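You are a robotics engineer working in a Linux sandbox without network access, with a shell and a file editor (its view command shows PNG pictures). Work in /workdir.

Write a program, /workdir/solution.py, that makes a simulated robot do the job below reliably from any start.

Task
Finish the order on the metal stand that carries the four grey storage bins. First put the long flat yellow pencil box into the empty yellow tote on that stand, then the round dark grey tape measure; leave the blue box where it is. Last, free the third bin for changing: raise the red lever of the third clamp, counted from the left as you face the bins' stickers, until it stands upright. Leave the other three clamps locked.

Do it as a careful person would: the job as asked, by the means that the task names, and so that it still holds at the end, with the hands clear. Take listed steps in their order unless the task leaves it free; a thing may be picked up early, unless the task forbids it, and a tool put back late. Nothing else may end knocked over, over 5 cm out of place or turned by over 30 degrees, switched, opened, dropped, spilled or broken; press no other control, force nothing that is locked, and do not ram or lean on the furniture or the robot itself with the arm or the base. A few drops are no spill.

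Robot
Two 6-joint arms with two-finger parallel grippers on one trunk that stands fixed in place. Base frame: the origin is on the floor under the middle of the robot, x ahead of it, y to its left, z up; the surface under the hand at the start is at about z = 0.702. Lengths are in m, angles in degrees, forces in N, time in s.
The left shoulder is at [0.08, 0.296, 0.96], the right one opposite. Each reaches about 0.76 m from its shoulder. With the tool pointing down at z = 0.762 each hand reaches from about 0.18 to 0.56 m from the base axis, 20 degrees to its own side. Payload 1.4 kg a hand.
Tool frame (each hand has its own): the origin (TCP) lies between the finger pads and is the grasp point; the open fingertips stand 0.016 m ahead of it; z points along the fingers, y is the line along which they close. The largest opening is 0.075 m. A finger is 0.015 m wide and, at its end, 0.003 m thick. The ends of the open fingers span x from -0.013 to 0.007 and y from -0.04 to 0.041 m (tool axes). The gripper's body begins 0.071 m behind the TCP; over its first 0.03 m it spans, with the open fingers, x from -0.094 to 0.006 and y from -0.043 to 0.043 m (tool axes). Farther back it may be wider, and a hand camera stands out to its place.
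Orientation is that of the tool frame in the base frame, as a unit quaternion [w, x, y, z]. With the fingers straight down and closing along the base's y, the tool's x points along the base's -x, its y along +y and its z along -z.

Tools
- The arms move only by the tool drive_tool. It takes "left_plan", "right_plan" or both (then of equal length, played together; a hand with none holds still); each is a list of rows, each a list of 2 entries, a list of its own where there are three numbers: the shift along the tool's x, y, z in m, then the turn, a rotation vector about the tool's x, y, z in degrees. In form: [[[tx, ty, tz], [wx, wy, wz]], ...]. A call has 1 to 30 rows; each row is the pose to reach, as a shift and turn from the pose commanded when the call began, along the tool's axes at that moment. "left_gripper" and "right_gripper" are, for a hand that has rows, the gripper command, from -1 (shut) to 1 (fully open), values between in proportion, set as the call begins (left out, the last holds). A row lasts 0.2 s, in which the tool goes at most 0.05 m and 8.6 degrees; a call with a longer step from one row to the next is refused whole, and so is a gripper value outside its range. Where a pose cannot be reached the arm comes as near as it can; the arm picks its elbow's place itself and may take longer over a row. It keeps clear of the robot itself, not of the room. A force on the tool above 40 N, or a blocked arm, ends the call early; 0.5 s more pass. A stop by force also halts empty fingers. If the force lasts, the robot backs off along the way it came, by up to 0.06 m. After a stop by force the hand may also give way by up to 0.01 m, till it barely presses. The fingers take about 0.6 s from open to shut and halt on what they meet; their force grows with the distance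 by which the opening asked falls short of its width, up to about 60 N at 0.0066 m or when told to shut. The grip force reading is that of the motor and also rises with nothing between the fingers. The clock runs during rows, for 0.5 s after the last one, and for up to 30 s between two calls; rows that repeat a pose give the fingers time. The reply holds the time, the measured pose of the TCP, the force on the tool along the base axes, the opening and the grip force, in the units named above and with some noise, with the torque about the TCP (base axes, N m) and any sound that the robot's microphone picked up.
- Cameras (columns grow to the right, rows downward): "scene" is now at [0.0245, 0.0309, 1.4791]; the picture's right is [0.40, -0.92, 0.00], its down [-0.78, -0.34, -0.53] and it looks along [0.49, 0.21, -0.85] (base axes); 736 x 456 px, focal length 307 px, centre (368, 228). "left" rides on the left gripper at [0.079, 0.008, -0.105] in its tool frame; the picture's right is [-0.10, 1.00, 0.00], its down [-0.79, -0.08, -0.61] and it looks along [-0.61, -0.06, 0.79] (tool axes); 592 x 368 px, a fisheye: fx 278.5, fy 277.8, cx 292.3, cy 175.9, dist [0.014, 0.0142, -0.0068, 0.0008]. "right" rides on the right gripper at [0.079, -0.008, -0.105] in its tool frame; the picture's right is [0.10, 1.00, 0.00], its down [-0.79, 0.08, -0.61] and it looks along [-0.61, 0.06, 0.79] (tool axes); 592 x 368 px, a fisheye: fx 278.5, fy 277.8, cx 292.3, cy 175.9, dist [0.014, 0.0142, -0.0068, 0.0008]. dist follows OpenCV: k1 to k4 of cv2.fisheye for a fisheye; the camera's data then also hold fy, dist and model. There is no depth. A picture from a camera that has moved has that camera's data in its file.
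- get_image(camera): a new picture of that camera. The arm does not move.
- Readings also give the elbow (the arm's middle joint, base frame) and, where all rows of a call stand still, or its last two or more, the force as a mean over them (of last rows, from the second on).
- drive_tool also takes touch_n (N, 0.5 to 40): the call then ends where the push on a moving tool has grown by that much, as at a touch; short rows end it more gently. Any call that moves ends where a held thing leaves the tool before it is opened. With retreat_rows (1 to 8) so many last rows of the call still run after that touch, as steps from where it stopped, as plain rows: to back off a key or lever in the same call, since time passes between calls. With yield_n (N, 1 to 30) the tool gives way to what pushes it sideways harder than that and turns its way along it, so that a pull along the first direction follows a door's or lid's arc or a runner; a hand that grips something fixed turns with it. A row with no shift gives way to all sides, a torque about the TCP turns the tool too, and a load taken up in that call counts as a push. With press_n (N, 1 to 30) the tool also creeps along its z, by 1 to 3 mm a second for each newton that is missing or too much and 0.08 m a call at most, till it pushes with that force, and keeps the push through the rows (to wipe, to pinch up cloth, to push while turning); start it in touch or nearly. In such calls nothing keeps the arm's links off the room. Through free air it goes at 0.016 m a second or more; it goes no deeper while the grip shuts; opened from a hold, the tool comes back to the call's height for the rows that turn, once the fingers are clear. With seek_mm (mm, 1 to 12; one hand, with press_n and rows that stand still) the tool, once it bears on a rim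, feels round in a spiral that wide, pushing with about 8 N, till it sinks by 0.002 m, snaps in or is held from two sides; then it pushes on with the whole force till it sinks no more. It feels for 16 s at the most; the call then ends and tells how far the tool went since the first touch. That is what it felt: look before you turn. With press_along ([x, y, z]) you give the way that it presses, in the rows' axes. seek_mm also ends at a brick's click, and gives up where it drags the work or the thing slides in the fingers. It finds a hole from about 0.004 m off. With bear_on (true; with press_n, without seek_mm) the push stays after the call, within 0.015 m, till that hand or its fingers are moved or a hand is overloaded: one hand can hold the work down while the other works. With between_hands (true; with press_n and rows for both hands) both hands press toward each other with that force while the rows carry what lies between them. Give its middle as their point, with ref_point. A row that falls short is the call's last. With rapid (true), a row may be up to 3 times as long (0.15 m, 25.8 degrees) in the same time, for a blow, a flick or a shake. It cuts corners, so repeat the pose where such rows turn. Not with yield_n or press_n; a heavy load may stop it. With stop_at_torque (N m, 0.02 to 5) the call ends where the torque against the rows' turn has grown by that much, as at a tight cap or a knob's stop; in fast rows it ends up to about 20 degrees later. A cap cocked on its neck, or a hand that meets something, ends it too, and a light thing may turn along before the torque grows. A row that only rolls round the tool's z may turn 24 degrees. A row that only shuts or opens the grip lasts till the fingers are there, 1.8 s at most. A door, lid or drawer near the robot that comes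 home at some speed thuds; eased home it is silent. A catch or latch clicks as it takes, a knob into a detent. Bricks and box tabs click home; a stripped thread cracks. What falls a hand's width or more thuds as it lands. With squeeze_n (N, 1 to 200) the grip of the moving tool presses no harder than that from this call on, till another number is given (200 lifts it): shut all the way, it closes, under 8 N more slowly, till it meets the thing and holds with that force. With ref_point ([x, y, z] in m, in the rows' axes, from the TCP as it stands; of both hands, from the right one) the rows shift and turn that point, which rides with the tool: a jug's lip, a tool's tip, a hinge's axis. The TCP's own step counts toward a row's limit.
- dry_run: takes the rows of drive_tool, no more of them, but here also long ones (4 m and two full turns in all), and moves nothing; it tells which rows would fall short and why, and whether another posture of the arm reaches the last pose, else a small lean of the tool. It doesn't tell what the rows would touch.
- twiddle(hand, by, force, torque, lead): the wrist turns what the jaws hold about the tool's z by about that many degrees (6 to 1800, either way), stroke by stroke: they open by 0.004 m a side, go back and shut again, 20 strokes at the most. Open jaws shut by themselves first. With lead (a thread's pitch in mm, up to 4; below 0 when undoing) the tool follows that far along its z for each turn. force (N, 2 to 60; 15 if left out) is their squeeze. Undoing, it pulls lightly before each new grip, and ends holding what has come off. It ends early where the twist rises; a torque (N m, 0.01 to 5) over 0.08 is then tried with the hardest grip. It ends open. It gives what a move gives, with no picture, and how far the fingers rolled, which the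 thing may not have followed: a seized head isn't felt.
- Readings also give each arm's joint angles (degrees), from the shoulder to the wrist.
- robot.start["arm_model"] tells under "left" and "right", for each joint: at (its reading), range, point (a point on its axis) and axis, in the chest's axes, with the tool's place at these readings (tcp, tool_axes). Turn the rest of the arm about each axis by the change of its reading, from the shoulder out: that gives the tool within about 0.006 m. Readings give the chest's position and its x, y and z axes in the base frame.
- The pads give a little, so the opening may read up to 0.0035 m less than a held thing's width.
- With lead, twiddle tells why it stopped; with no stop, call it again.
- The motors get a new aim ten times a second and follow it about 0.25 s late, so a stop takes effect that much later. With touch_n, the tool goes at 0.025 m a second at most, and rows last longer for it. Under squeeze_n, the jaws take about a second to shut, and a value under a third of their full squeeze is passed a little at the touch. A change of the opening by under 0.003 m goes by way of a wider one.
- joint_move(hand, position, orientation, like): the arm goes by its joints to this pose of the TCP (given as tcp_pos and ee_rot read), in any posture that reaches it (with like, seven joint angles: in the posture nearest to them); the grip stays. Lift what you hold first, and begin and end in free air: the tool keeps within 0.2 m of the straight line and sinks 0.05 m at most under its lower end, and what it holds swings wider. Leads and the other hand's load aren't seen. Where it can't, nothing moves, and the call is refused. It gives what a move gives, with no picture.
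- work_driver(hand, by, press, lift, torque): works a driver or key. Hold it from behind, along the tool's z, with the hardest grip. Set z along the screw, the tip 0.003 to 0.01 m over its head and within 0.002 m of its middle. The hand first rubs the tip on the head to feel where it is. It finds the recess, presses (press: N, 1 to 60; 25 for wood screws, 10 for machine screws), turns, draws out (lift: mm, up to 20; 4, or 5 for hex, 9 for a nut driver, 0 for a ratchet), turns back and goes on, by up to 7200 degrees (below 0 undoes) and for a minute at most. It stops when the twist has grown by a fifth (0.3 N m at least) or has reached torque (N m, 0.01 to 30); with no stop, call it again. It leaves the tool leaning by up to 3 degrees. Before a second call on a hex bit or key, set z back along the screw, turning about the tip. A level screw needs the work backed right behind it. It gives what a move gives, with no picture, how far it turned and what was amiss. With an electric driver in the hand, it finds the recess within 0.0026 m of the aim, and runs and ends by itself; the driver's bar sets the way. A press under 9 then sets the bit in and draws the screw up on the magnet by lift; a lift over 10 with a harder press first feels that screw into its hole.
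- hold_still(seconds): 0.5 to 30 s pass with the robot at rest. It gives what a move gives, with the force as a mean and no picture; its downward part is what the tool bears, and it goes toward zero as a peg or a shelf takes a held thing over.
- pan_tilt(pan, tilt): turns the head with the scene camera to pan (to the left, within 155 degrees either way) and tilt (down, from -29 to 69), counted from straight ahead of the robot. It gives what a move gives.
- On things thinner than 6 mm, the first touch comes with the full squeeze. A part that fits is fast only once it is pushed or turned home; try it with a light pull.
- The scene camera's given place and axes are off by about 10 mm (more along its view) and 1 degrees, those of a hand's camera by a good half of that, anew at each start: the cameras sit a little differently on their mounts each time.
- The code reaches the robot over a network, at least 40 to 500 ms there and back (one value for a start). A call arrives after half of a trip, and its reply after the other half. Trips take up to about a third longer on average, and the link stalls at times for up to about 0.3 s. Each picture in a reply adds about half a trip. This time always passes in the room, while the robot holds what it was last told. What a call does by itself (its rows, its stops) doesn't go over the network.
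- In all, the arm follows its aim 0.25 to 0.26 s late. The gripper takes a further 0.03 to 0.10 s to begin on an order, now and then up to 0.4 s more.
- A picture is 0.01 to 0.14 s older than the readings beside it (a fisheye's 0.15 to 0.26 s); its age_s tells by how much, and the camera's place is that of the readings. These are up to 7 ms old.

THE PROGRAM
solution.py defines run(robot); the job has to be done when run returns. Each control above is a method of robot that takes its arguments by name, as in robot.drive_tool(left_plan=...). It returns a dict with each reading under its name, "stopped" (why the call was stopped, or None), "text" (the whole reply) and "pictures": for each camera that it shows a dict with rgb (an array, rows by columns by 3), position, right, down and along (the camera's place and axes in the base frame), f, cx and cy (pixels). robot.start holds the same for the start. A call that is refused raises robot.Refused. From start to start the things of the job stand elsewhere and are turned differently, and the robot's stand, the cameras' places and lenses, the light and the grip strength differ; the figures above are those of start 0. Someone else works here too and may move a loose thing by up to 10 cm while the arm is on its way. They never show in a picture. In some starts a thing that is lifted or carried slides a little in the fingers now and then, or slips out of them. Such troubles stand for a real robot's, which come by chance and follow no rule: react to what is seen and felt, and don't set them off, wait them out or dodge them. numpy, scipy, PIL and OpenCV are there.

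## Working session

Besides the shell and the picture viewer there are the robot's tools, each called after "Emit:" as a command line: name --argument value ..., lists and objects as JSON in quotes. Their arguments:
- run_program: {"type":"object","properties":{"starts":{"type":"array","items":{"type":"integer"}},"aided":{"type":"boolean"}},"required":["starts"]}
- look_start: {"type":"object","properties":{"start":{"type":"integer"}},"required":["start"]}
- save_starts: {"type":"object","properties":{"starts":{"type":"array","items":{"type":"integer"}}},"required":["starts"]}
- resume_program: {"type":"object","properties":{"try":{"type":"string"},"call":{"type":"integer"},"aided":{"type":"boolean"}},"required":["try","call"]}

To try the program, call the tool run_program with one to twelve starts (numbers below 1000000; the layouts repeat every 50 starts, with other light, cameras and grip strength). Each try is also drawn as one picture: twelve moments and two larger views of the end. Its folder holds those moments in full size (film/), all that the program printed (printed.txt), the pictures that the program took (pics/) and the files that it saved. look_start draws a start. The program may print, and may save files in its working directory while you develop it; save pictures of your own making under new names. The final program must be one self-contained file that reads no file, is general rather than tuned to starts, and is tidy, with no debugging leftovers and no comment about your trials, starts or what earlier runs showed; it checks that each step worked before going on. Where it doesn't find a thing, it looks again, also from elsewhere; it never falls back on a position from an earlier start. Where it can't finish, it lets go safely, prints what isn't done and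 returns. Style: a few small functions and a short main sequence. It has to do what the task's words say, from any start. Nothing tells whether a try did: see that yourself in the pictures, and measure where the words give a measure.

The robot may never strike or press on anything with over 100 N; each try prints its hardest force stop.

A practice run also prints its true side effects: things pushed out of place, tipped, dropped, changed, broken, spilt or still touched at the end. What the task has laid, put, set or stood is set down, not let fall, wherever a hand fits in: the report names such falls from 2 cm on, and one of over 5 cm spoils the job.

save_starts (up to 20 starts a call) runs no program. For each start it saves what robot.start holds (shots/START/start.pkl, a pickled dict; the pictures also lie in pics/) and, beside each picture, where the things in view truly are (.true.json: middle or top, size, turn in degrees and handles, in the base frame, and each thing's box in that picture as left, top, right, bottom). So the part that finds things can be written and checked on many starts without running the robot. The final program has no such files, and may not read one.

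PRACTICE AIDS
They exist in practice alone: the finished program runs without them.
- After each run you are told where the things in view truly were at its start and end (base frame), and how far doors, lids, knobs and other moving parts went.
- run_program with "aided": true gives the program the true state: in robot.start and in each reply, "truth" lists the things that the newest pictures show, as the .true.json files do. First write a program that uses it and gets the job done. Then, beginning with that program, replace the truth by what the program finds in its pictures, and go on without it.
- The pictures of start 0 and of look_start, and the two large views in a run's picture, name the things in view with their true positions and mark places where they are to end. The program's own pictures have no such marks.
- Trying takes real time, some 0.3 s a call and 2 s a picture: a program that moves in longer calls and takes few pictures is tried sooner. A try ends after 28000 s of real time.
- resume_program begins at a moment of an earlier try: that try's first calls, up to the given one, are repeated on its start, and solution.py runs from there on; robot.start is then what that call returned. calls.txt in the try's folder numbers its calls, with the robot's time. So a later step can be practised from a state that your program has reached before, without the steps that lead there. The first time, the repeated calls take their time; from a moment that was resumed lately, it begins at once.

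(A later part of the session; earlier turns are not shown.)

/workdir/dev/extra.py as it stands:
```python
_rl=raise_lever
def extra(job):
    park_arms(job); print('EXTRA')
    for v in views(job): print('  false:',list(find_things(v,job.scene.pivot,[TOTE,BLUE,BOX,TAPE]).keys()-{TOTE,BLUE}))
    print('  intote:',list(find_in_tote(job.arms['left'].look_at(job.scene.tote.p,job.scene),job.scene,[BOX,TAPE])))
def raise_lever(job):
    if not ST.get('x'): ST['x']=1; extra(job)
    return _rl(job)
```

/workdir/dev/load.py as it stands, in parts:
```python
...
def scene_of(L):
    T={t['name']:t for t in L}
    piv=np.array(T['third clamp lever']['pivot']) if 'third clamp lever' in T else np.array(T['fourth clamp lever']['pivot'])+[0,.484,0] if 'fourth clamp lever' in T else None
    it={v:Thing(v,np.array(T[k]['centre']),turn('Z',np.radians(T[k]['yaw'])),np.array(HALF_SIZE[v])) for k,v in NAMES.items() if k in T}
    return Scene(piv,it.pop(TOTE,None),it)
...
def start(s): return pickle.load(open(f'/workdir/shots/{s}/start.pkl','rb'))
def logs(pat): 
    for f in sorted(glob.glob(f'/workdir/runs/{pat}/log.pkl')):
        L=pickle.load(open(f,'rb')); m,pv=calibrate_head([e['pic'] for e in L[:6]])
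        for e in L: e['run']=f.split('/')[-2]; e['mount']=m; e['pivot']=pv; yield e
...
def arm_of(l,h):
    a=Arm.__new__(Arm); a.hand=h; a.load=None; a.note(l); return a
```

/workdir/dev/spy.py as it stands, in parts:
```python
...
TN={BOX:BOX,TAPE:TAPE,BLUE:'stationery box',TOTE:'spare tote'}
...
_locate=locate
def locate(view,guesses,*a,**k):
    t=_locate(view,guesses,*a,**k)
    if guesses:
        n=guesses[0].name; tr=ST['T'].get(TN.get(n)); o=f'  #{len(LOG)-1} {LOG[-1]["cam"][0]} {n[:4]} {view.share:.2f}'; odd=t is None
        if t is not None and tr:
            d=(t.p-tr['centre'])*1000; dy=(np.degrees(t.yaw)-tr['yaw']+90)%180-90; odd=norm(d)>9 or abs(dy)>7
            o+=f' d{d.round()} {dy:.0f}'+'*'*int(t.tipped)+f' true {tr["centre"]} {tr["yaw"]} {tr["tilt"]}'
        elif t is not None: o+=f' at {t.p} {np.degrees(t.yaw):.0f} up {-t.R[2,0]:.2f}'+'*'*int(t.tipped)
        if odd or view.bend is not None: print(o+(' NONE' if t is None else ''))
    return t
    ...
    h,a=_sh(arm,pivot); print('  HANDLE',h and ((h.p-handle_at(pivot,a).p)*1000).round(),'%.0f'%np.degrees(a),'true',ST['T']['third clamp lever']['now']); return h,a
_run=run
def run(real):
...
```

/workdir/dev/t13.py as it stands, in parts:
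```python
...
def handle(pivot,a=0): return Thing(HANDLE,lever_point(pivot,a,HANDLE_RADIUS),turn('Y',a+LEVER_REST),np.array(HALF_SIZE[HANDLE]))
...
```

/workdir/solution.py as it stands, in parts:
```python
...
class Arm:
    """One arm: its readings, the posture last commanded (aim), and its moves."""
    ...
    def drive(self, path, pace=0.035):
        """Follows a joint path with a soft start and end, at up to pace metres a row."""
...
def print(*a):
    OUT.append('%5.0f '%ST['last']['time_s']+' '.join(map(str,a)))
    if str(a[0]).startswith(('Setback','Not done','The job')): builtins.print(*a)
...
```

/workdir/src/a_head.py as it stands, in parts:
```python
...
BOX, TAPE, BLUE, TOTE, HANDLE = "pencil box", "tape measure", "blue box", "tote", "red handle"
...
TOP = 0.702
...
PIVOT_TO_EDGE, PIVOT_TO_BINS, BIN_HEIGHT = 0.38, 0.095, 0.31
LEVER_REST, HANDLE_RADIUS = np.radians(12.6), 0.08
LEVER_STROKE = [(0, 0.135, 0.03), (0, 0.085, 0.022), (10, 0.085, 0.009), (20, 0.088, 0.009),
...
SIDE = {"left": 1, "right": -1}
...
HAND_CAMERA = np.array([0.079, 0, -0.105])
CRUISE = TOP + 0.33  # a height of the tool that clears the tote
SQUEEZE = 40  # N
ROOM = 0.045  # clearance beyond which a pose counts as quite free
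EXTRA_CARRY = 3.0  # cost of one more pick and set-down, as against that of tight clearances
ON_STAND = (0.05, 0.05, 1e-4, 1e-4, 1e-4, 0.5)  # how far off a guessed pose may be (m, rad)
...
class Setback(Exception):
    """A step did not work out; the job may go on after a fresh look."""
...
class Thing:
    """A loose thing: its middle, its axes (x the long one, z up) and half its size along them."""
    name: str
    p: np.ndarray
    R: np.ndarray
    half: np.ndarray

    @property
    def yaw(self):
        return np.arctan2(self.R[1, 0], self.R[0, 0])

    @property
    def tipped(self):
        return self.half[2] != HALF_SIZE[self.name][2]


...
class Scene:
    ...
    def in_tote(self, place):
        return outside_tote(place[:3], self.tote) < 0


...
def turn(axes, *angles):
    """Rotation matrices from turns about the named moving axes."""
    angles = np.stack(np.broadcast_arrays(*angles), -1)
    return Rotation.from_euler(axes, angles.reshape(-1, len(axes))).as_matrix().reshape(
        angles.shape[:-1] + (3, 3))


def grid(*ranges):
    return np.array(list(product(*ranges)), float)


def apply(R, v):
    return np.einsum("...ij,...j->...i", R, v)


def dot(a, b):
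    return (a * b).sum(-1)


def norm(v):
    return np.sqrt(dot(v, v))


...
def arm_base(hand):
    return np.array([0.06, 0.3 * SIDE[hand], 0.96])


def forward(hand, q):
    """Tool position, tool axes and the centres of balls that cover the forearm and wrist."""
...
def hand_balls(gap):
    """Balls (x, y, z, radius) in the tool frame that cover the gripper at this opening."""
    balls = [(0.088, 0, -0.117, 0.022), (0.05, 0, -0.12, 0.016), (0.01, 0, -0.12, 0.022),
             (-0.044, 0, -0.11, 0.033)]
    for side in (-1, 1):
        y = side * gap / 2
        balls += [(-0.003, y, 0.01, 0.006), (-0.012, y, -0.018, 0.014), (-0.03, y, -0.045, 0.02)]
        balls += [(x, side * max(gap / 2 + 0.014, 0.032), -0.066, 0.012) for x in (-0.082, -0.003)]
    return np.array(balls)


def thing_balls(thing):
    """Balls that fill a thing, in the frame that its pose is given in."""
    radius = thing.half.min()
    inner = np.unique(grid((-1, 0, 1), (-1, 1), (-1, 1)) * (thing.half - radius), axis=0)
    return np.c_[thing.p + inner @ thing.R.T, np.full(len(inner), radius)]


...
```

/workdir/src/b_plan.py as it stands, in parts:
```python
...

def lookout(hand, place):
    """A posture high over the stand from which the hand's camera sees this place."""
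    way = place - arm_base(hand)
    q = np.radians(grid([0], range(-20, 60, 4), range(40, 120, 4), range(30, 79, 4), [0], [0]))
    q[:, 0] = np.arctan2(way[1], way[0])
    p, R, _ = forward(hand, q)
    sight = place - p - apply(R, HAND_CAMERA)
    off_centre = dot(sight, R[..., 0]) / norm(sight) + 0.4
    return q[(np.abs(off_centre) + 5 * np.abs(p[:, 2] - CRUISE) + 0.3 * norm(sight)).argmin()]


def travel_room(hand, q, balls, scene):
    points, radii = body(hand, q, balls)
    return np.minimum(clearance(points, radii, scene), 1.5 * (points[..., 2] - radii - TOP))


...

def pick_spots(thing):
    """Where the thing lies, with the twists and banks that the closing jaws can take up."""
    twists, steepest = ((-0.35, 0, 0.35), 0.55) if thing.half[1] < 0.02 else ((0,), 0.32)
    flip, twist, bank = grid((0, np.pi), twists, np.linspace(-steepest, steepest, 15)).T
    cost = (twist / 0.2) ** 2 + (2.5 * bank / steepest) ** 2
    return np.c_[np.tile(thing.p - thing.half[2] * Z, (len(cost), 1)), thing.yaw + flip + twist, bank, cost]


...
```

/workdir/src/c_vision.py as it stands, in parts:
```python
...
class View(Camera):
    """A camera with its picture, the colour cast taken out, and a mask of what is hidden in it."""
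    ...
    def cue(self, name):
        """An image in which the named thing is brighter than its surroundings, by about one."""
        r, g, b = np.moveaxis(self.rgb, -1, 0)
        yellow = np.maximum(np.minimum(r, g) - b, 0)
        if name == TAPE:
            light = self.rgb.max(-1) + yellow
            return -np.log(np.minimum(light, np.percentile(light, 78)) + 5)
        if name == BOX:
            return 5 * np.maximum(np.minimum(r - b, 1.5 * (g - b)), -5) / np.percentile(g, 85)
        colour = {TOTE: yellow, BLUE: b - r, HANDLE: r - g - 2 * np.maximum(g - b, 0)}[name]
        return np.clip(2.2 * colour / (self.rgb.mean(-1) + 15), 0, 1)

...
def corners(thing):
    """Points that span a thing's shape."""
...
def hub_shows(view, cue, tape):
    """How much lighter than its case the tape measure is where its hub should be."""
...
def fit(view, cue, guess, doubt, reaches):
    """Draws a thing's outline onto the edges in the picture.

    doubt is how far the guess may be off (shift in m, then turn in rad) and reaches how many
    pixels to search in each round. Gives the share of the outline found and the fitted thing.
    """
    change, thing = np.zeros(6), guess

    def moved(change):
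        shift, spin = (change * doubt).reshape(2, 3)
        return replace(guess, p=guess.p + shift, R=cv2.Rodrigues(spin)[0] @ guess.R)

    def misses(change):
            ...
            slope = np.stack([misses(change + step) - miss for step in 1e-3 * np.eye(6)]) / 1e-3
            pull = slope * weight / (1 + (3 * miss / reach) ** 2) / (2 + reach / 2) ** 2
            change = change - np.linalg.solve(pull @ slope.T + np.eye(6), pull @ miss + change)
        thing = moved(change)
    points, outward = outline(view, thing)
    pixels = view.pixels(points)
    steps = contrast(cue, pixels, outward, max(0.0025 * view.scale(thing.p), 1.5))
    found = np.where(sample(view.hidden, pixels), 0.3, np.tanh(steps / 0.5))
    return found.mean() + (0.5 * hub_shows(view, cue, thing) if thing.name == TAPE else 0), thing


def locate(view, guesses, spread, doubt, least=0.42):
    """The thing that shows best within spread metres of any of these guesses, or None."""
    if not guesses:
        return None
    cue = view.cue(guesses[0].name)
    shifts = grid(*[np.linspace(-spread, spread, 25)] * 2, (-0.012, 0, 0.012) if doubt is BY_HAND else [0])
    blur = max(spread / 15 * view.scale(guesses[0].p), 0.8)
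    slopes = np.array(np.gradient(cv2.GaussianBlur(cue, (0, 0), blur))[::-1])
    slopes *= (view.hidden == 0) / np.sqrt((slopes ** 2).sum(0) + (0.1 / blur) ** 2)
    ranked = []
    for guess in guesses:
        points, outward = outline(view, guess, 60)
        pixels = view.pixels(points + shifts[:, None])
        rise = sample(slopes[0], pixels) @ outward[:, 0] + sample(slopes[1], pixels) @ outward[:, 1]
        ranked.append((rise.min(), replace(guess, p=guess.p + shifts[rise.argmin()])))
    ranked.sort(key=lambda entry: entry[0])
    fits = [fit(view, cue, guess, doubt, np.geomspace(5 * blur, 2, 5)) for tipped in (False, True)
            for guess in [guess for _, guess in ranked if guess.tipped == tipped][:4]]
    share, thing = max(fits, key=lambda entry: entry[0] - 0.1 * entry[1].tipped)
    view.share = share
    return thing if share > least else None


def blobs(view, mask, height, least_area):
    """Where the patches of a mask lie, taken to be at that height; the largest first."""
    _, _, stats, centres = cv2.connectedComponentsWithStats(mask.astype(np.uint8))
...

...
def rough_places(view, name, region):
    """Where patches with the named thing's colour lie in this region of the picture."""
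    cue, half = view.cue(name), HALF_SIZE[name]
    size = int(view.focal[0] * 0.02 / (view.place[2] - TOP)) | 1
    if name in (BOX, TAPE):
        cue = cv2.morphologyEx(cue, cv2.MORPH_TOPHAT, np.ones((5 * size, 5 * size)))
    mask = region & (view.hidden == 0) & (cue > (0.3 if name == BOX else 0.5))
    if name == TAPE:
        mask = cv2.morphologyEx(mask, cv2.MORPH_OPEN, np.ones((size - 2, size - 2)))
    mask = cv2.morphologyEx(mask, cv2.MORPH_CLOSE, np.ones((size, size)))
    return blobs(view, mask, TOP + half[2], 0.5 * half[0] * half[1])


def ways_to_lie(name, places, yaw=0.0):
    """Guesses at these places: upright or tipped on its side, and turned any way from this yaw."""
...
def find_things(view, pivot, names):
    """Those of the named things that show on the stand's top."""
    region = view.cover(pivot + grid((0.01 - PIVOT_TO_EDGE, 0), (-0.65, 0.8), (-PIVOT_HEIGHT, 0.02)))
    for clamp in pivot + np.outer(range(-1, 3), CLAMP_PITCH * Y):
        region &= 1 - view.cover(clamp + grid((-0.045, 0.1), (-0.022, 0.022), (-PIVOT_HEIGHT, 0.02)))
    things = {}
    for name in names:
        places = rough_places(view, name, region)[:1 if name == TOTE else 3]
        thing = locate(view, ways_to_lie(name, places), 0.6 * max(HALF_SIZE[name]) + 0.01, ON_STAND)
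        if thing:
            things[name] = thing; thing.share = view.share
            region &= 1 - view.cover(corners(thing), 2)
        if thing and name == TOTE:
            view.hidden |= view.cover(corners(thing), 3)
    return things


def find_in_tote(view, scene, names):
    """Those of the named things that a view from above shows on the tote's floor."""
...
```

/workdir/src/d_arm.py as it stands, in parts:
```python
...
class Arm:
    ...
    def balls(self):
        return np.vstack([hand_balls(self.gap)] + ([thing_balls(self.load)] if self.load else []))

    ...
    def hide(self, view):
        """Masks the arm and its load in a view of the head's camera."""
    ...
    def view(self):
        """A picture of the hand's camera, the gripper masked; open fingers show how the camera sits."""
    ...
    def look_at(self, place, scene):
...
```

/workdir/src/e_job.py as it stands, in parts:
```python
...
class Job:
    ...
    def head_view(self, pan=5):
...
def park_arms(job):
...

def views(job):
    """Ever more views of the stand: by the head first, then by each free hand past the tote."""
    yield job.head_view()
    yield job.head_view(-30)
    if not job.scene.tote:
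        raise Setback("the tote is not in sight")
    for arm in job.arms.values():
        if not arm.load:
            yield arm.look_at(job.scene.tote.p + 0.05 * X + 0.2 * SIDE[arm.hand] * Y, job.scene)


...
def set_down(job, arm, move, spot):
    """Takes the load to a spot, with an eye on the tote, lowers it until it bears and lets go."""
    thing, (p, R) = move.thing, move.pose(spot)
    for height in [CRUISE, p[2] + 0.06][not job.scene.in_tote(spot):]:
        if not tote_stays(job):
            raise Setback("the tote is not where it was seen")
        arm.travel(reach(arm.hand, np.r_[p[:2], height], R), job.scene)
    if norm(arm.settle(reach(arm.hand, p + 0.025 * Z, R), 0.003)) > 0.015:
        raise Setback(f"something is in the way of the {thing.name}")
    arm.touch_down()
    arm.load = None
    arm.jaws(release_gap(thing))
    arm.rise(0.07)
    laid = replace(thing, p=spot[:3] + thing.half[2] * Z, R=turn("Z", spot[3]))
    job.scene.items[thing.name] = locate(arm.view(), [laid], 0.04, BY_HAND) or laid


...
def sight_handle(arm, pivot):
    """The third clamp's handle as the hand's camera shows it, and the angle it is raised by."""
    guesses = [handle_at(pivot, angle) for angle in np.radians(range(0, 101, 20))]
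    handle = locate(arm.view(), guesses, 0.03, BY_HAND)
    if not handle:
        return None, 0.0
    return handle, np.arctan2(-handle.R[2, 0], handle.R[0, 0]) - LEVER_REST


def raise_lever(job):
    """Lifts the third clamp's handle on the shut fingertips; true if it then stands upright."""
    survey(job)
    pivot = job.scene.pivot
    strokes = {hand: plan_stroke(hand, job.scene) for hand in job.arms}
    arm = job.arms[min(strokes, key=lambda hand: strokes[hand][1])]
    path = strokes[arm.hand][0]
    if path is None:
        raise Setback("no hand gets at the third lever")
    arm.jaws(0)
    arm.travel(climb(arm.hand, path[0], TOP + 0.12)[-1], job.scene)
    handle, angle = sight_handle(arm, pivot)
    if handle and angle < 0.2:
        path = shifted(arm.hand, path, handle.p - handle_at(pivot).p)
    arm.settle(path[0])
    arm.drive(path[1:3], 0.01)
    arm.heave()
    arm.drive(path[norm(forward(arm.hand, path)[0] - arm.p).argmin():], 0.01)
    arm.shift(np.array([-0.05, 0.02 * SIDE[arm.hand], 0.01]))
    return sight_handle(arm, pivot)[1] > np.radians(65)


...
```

View /workdir/dev/z.png

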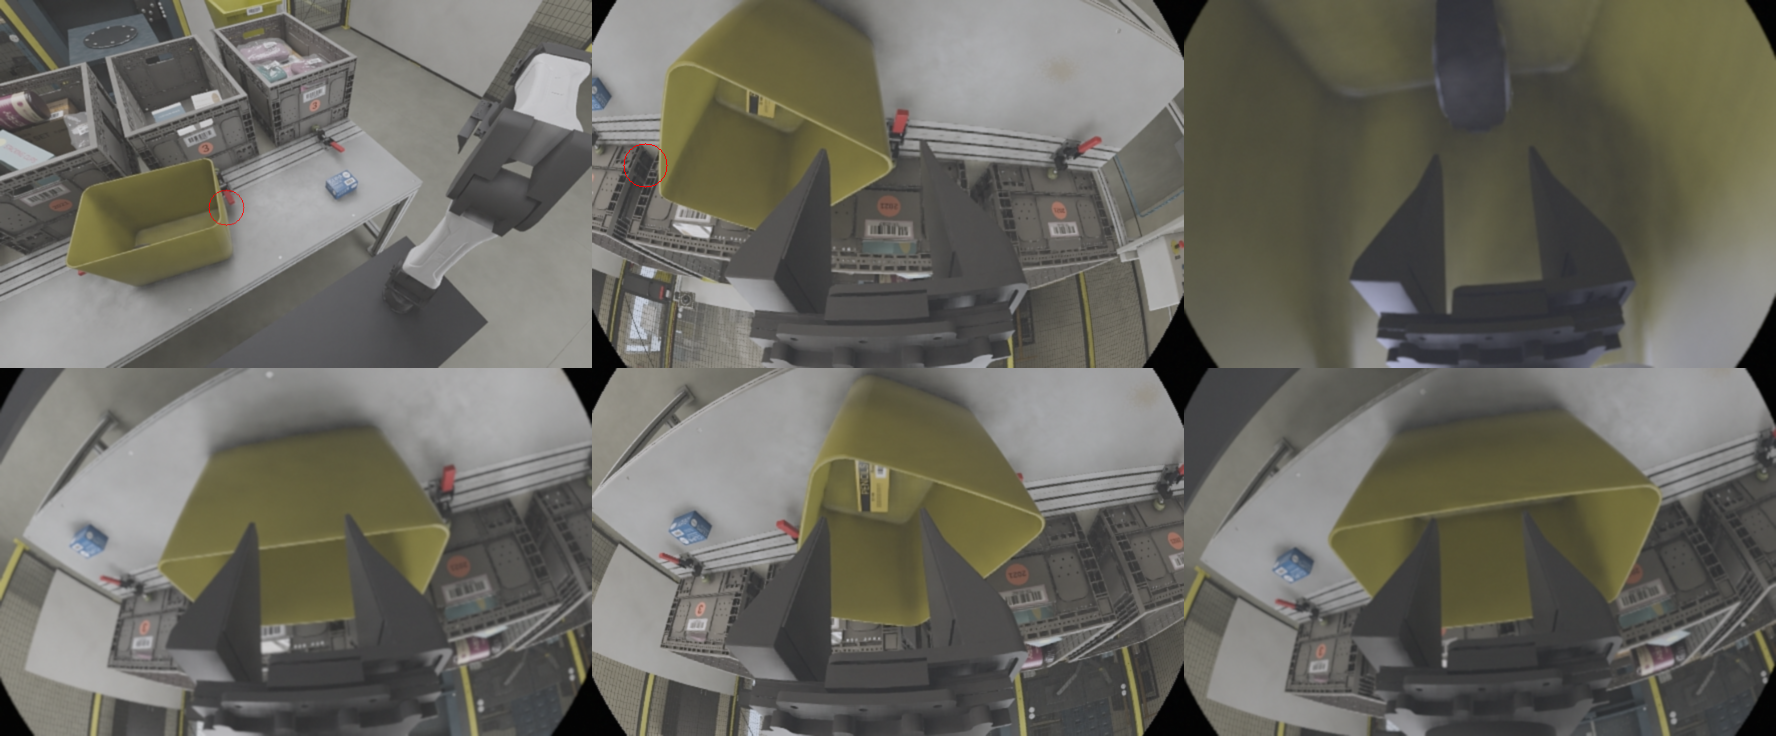

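```bash
cd /workdir && cat > dev/e3.py <<'E'

def run(robot):
    np.set_printoptions(precision=3,suppress=True,linewidth=170)
    robot.start['pictures']={'left':robot.get_image(camera='left')['pictures']['left']}
    arm=Arm(robot,'left')
    P=np.radians([[-50,69,30,54,13,-38],[-47,62,29,56,15,-46],[-43,56,28,58,16,-54],[-41,52,28,60,17,-59],[-38,50,28,63,19,-62],[-34,49,30,67,20,-66],[-30,48,31,72,22,-70],[-25,46,34,79,25,-77],[-21,45,35,83,27,-83]])
    for q in P:
        arm.drive([q]); t=robot.get_image(camera='scene')
        print(arm.p,[(x['centre'],x['yaw']) for x in t['truth'] if 'spare tote' in x['name']])
E
cat src/[a-e]_*.py dev/e3.py > solution.py
```

```text
(no output)
```

Emit:
resume_program --try "010_start10" --call 74 --aided true

```text
start 10: the program ran to its end; ended at 143 s after 19 calls; force stops 0; side effects: tape measure is still touched; picture: runs/014_start10/film.png
truly, at the start (base frame, m): pencil box middle [0.494, -0.314, 0.714], turned 23.0 degrees; spare tote middle [0.562, 0.13, 0.822], turned -13.0 degrees; tape measure middle [0.447, -0.157, 0.735], turned -14.0 degrees; third clamp lever middle [0.64, -0.072, 0.743], turned to -0.0 degrees (shut 0.0, open 100.0); stationery box middle [0.47, -0.464, 0.724], turned -90.0 degrees; second clamp lever middle [0.64, 0.404, 0.743], turned to -0.0 degrees (shut 0.0, open 100.0); fourth clamp lever middle [0.64, -0.556, 0.743], turned to -0.0 degrees (shut 0.0, open 100.0)
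truly, at the end (base frame, m): pencil box middle [0.548, 0.115, 0.718], turned -13.0 degrees; spare tote middle [0.558, 0.129, 0.822], turned -13.0 degrees; tape measure middle [0.544, 0.151, 0.958], turned 63.0 degrees; third clamp lever middle [0.64, -0.072, 0.743], turned to -0.0 degrees (shut 0.0, open 100.0); second clamp lever middle [0.64, 0.404, 0.743], turned to -0.0 degrees (shut 0.0, open 100.0); third clamp plunger middle [0.747, -0.072, 0.73], slid to 0.0004 (shut -0.001, open 0.024); third clamp tip middle [0.791, -0.072, 0.73], slid to 0.002 (shut 0.0, open 0.005); stationery box middle [0.47, -0.464, 0.724], turned -90.0 degrees
truly, parts that move: third clamp lever turns from 0 (shut) to 100 (open) degrees: -0 at the start, -0 to -0 on the way, -0 at the end; second clamp lever turns from 0 (shut) to 100 (open) degrees: -0 at the start, -0 to -0 on the way, -0 at the end; fourth clamp lever turns from 0 (shut) to 100 (open) degrees: -0 at the start, -0 to -0 on the way, -0 at the end; fourth clamp plunger slides from -1 (shut) to 24 (open) mm: 0.4 at the start, 0.4 to 0.4 on the way, 0.4 at the end; third clamp plunger slides from -1 (shut) to 24 (open) mm: 0.4 at the start, 0.4 to 0.4 on the way, 0.4 at the end; third clamp tip slides from 0 (shut) to 5 (open) mm: 2 at the start, 2 to 2 on the way, 2 at the end
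[ 0.448 -0.15   0.835] [([0.558, 0.129, 0.822], -13.0)]
[ 0.477 -0.133  0.911] [([0.558, 0.129, 0.822], -13.0)]
[ 0.503 -0.102  0.977] [([0.558, 0.129, 0.822], -13.0)]
[ 0.511 -0.079  1.01 ] [([0.558, 0.129, 0.822], -13.0)]
[ 0.526 -0.05   1.026] [([0.558, 0.129, 0.822], -13.0)]
[0.535 0.001 1.027] [([0.558, 0.129, 0.822], -13.0)]
[0.54  0.047 1.017] [([0.558, 0.129, 0.822], -13.0)]
[0.537 0.109 1.008] [([0.558, 0.129, 0.822], -13.0)]
[0.538 0.152 1.006] [([0.558, 0.129, 0.822], -13.0)]
```

```bash
cd /workdir && cat > solution.py <<'E'
def run(robot):
    print(robot.get_image(camera='left')['text'][:200], robot.hold_still(seconds=0.5)['left_tcp_pos'])
E
```

```text
(no output)
```

Emit:
resume_program --try "010_start10" --call 77 --aided true

```text
start 10: the program ran to its end; ended at 135 s after 2 calls; force stops 0; side effects: spare tote was pushed out of place; tape measure is still touched; picture: runs/015_start10/film.png
truly, at the start (base frame, m): pencil box middle [0.494, -0.314, 0.714], turned 23.0 degrees; spare tote middle [0.562, 0.13, 0.822], turned -13.0 degrees; tape measure middle [0.447, -0.157, 0.735], turned -14.0 degrees; third clamp lever middle [0.64, -0.072, 0.743], turned to -0.0 degrees (shut 0.0, open 100.0); stationery box middle [0.47, -0.464, 0.724], turned -90.0 degrees; second clamp lever middle [0.64, 0.404, 0.743], turned to -0.0 degrees (shut 0.0, open 100.0); fourth clamp lever middle [0.64, -0.556, 0.743], turned to -0.0 degrees (shut 0.0, open 100.0)
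truly, at the end (base frame, m): pencil box middle [0.558, 0.218, 0.718], turned -10.0 degrees; spare tote middle [0.566, 0.229, 0.822], turned -9.0 degrees; tape measure middle [0.541, 0.143, 0.973], turned 55.0 degrees; third clamp lever middle [0.64, -0.072, 0.743], turned to -0.0 degrees (shut 0.0, open 100.0); third clamp plunger middle [0.747, -0.072, 0.73], slid to 0.0004 (shut -0.001, open 0.024); third clamp tip middle [0.791, -0.072, 0.73], slid to 0.002 (shut 0.0, open 0.005); stationery box middle [0.47, -0.464, 0.724], turned -90.0 degrees
truly, parts that move: third clamp lever turns from 0 (shut) to 100 (open) degrees: -0 at the start, -0 to -0 on the way, -0 at the end; second clamp lever turns from 0 (shut) to 100 (open) degrees: -0 at the start, -0 to -0 on the way, -0 at the end; fourth clamp lever turns from 0 (shut) to 100 (open) degrees: -0 at the start, -0 to -0 on the way, -0 at the end; third clamp plunger slides from -1 (shut) to 24 (open) mm: 0.4 at the start, 0.4 to 0.4 on the way, 0.4 at the end; third clamp tip slides from 0 (shut) to 5 (open) mm: 2 at the start, 2 to 2 on the way, 2 at the end
taken [0.5424, 0.1581, 1.015]
```

```bash
cd /workdir && cat > dev/ed.py <<'E'
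import os; os.chdir('/workdir')
def sub(f,a,b):
    s=open(f).read(); assert s.count(a)==1,(f,a,s.count(a)); open(f,'w').write(s.replace(a,b))
A,B,C,D,E='src/a_head.py src/b_plan.py src/c_vision.py src/d_arm.py src/e_job.py'.split()
E
python3 - <<'F'
exec(open('/workdir/dev/ed.py').read())
sub(A,'''    inner = np.unique(grid((-1, 0, 1), (-1, 1), (-1, 1)) * (thing.half - radius), axis=0)''',
'''    along = np.linspace(-1, 1, int(thing.half[0] / 0.016) + 1)
    inner = np.unique(grid(along, (-1, 1), (-1, 1)) * (thing.half - radius), axis=0)''')
sub(A,'''             (-0.044, 0, -0.11, 0.033)]''','''             (-0.044, 0, -0.11, 0.033), (-0.078, 0, -0.08, 0.016)]''')
sub(A,'''SQUEEZE = 40  # N
''','''SQUEEZE = 40  # N
SLIDE = 0.04  # how far a load may slide toward the fingertips unnoticed
''')
sub(A,'''    """A loose thing: its middle, its axes (x the long one, z up) and half its size along them."""''','''    """A loose thing: its middle, its axes (x the long one, z up) and half its size along them."""''')
sub(A,'''    half: np.ndarray

''','''    half: np.ndarray
    share: float = 0.0  # how much of its outline showed in the picture

''')
sub(D,'''        return np.vstack([hand_balls(self.gap)] + ([thing_balls(self.load)] if self.load else []))''',
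'''        loads = [self.load, replace(self.load, p=self.load.p + SLIDE * Z)] if self.load else []
        return np.vstack([hand_balls(self.gap), *map(thing_balls, loads)])''')
s=open(B).read(); i=s.index('def lookout'); j=s.index('def travel_room')
open(B,'w').write(s[:i]+'''def lookout(hand, place):
    """A posture high over the stand from which the hand's camera looks down on this place."""
    way = place - arm_base(hand)
    q = np.radians(grid((-20, -10, 0, 10, 20), range(-20, 56, 5), range(32, 120, 5), (60, 70, 80),
                        (-25, 0, 25), (-100, -50, 0, 50, 100)))
    q[:, 0] += np.arctan2(way[1], way[0])
    p, R, _ = forward(hand, q)
    sight = place - p - apply(R, HAND_CAMERA)
    off_centre = (dot(sight, R[..., 0]) / norm(sight) + 0.4) ** 2 + (dot(sight, R[..., 1]) / norm(sight)) ** 4
    return q[(off_centre + 30 * (p[:, 2] - CRUISE) ** 2 + 10 * norm(sight[:, :2]) ** 2).argmin()]


'''+s[j:])
sub(C,'''            light = self.rgb.max(-1) + yellow
''','''            light = self.rgb.max(-1) + np.maximum(r - b, 0)
''')
sub(C,'''        yellow = np.maximum(np.minimum(r, g) - b, 0)
''','')
sub(C,'{TOTE: yellow,','{TOTE: np.minimum(r, g) - b,')
sub(C,'''    pixels to search in each round. Gives the share of the outline found and the fitted thing.''','''    pixels to search in each round.''')
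sub(C,'''    return found.mean() + (0.5 * hub_shows(view, cue, thing) if thing.name == TAPE else 0), thing''',
'''    return replace(thing, share=found.mean() + (0.5 * hub_shows(view, cue, thing) if thing.name == TAPE else 0))''')
sub(C,'''    share, thing = max(fits, key=lambda entry: entry[0] - 0.1 * entry[1].tipped)
    view.share = share
    return thing if share > least else None''','''    thing = max(fits, key=lambda thing: thing.share - 0.1 * thing.tipped)
    return thing if thing.share > least else None''')
sub(C,'things[name] = thing; thing.share = view.share','things[name] = thing')
sub(C,'''    for clamp in pivot + np.outer''','''    steep = 1.4 * (view.place[2] - TOP) * turn("Z", np.arange(16) * np.pi / 8) @ X
    for clamp in pivot + np.outer''')
sub(C,'''    steep = 1.4 * (view.place[2] - TOP) * turn("Z", np.arange(16) * np.pi / 8) @ X
''','')
sub(C,'''    return blobs(view, mask, TOP + half[2], 0.5 * half[0] * half[1])''','''    places = blobs(view, mask, TOP + half[2], 0.5 * half[0] * half[1])
    return [place for place in places if norm(place - view.place) < 1.7 * (view.place[2] - TOP)]''')
sub(C,'''"""Where patches with the named thing's colour lie in this region of the picture."""''','''"""Where patches with the named thing's colour lie in this region, if seen steeply enough."""''')
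sub(E,'''    return handle, np.arctan2(-handle.R[2, 0], handle.R[0, 0]) - LEVER_REST''','''    return handle, np.arctan2(handle.p[2] - pivot[2], pivot[0] - handle.p[0]) - LEVER_REST''')
sub(E,'''    if handle and angle < 0.2:''','''    if angle > UPRIGHT:
        return True
    if handle and angle < 0.4:''')
sub(E,'> np.radians(65)','> UPRIGHT')
sub(A,'LEVER_REST, HANDLE_RADIUS = np.radians(12.6), 0.08','LEVER_REST, UPRIGHT, HANDLE_RADIUS = np.radians(12.6), np.radians(75), 0.08')
sub('dev/spy.py',"""def locate(view,guesses,*a,**k):
    t=_locate(view,guesses,*a,**k)
""","""def locate(view,guesses,*a,least=.42):
    t=_locate(view,guesses,*a,least=-9); view.share=t and t.share
    if t and t.share<=least: t=None
""")
sub('dev/spy.py',"_run=run","""_ts=tote_stays
def tote_stays(job):
    r=_ts(job)
    for a in job.arms.values():
        if a.load:
            tr=ST['T'][TN[a.load.name]]; print('     load',((tr['centre']-a.p)@a.R*1000-a.load.p*1000).round(),'tilt',tr['tilt'])
    return r
_run=run""")
F
cat > dev/t16.py <<'E'
exec(open('/workdir/dev/load.py').read())
from multiprocessing import Pool
def one(r):
    out=[]
    for e in logs(r.split('/')[-1]):
        if e['cam']!='scene' or not('survey' in e['tag'] or 'extra' in e['tag']): continue
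        sc=scene_of(e['T'].values()); v=View(e['pic'],e['mount'])
        for h in SIDE: arm_of(e['last'],h).hide(v)
        f=find_things(v,e['pivot'],[TOTE,BLUE,BOX,TAPE]); T=sc.items|{TOTE:sc.tote}
        for n in T:
            if n in f: out.append((n,norm(f[n].p-T[n].p)<.02,f[n].share,e['run'],f[n].p))
            elif n==TOTE or (not sc.in_tote(T[n].p) and .7<T[n].p[2]<.76): out.append((n,'miss',0,e['run'],T[n].p))
    return out
R=sum(Pool(8).map(one,sorted(glob.glob('/workdir/runs/'+sys.argv[1]))),[])
for n in (TOTE,BLUE,BOX,TAPE):
    t=[r[2] for r in R if r[0]==n and r[1]==True]; print(n,len(t),np.percentile(t,[0,5,25,50]))
    for r in R:
        if r[0]==n and r[1]!=True: print('   ',r[1],round(r[2],2),*r[3:])
E
nproc; python3 dev/t16.py '0[01][039]_start[1-9]*'; cat > /tmp/a.py <<'E'
exec(open('/workdir/dev/load.py').read())
for h,pl in (('left',(.48,.2)),('left',(.6,.13)),('left',(.65,.38)),('right',(.62,-.05)),('right',(.55,.15))):
    t=time.time(); q=lookout(h,np.r_[pl,TOP]); p,R,_=forward(h,q); c=p+R@HAND_CAMERA; s=(np.r_[pl,TOP]-c)@R
    print(h,pl,np.degrees(q).round(),p,c,s/norm(s),round(time.time()-t,2))
E
python3 /tmp/a.py
```

```text
2
tote 162 [0.461 0.592 0.668 0.68 ]
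blue box 162 [0.592 0.6   0.646 0.712]
pencil box 52 [0.639 0.676 0.796 0.831]
    False 0.51 013_start10 [ 0.619 -0.735  0.714]
tape measure 102 [0.755 0.775 0.804 0.842]
    False 0.58 013_start10 [ 0.593 -0.044  0.735]
left (0.48, 0.2) [   7.   25.   72.   80.  -25. -100.] [0.47  0.237 1.023] [0.48  0.212 1.152] [-0.401 -0.014  0.916] 0.07
left (0.6, 0.13) [-37.  50.  32.  80.  25. 100.] [0.545 0.066 1.029] [0.54  0.103 1.155] [-0.33  -0.187  0.925] 0.07
left (0.65, 0.38) [  18.   55.   32.   60.  -25. -100.] [0.662 0.377 1.015] [0.614 0.335 1.13 ] [-0.515  0.363  0.776] 0.07
right (0.62, -0.05) [ 14.  55.  32.  60.  25. 100.] [ 0.612 -0.049  1.015] [ 0.549 -0.038  1.13 ] [-0.51  -0.327  0.796] 0.07
right (0.55, 0.15) [ 33.  55.  32.  60.  25. 100.] [0.504 0.113 1.015] [0.441 0.104 1.13 ] [-0.489 -0.223  0.843] 0.07
```

```bash
cd /workdir && python3 - <<'F'
exec(open('/workdir/dev/ed.py').read())
s=open(E).read(); i=s.index('def views'); j=s.index('def pick')
open(E,'w').write(s[:i]+'''def sightings(job, names):
    """What ever more views show: the head's first, then the hands' into the tote and past it."""
    scene = job.scene
    for pan in (5, -30):
        yield find_things(job.head_view(pan), scene.pivot, names)
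    if not scene.tote:
        raise Setback("the tote is not in sight")
    free = [arm for arm in job.arms.values() if not arm.load]
    yield find_in_tote(free[-1].look_at(scene.tote.p, scene), scene, {BOX, TAPE} & set(names))
    for arm in free:
        view = arm.look_at(scene.tote.p + 0.05 * X + 0.2 * SIDE[arm.hand] * Y, scene)
        yield find_things(view, scene.pivot, names)


def tote_stays(job):
    """Whether the tote still stands where it was seen."""
    known = job.scene.tote
    tote = locate(job.head_view(), ways_to_lie(TOTE, [known.p], known.yaw), 0.11, ON_STAND)
    return bool(tote) and norm(corners(tote) - corners(known)).max() < 0.025


def certainty(thing):
    """From 0 for a thing not seen to 1 for one that there is no mistaking."""
    return 0 if not thing else 1 if thing.name in (TOTE, BLUE) else min(thing.share / 0.6, 1)


def survey(job):
    """Finds the tote and the loose things afresh; those packed in it only if it has moved."""
    park_arms(job)
    scene = job.scene
    found = {name: thing for name, thing in scene.items.items() if scene.in_tote(thing.p)}
    if found and not tote_stays(job):
        found = {}
    known = [*found, *(arm.load.name for arm in job.arms.values() if arm.load)]
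    names = [name for name in (TOTE, BLUE, BOX, TAPE) if name not in known]
    for things in sightings(job, names):
        found |= {name: max(found.get(name), thing, key=certainty) for name, thing in things.items()}
        scene.tote = found.get(TOTE, scene.tote)
        if all(certainty(found.get(name)) == 1 for name in names):
            break
    scene.items = {name: thing for name, thing in found.items() if name != TOTE}


'''+s[j:])
sub(C,'doubt, least=0.42):','doubt):')
sub(C,'thing.share > least else','thing.share > (0.33 if thing.name == TOTE else 0.42) else')
sub(E,'0.003)) > 0.015','0.003)) > 0.022')
s=open('dev/spy.py').read()
s=s.replace("""def locate(view,guesses,*a,least=.42):
    t=_locate(view,guesses,*a,least=-9); view.share=t and t.share
    if t and t.share<=least: t=None
""","""_fit=fit
def fit(view,*a):
    t=_fit(view,*a); view.share=max(view.share,t.share); return t
def locate(view,guesses,*a):
    view.share=0; t=_locate(view,guesses,*a)
""")
open('dev/spy.py','w').write(s)
open('dev/extra.py','w').write('''_rl=raise_lever
def extra(job):
    park_arms(job)
    print('  intote:',list(find_in_tote(job.arms['left'].look_at(job.scene.tote.p,job.scene),job.scene,[BOX,TAPE])))
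def raise_lever(job):
    if not ST.get('x'): ST['x']=1; extra(job)
    return _rl(job)
''')
F
cat src/[a-e]_*.py dev/spy.py dev/extra.py > solution.py; grep -v "anchor" runs/013_start9/out.txt | sed -n '/MOVE tape/,/EXTRA/p'
```

```text
  141 MOVE tape measure left cost 2.3 shift 0.0 lean -14 bank 0 from [ 0.369 -0.126] to [0.45  0.277 0.707] TOTE 1s
  153   #21 l tape 0.78 d[-4.  5. -2.] 6 true [0.37, -0.126, 0.735] -132.0 1
  157      settle pick 1/-12 0/-2
  157   #22 l tape 0.89 d[-1.  5.  2.] 7 true [0.37, -0.126, 0.735] -132.0 1
  159      settle pick 2/1 0/1
  162      settle pick -8/12 2/-2
  165   gap 0.0322 z 0.739 lag [ 1. -2.  5.]
  180      settle set_down -0/-0
  185   #25 l tape 0.67 d[-5.  5. -0.] 5 true [0.457, 0.275, 0.75] 100.0 26
  195 EXTRA
```

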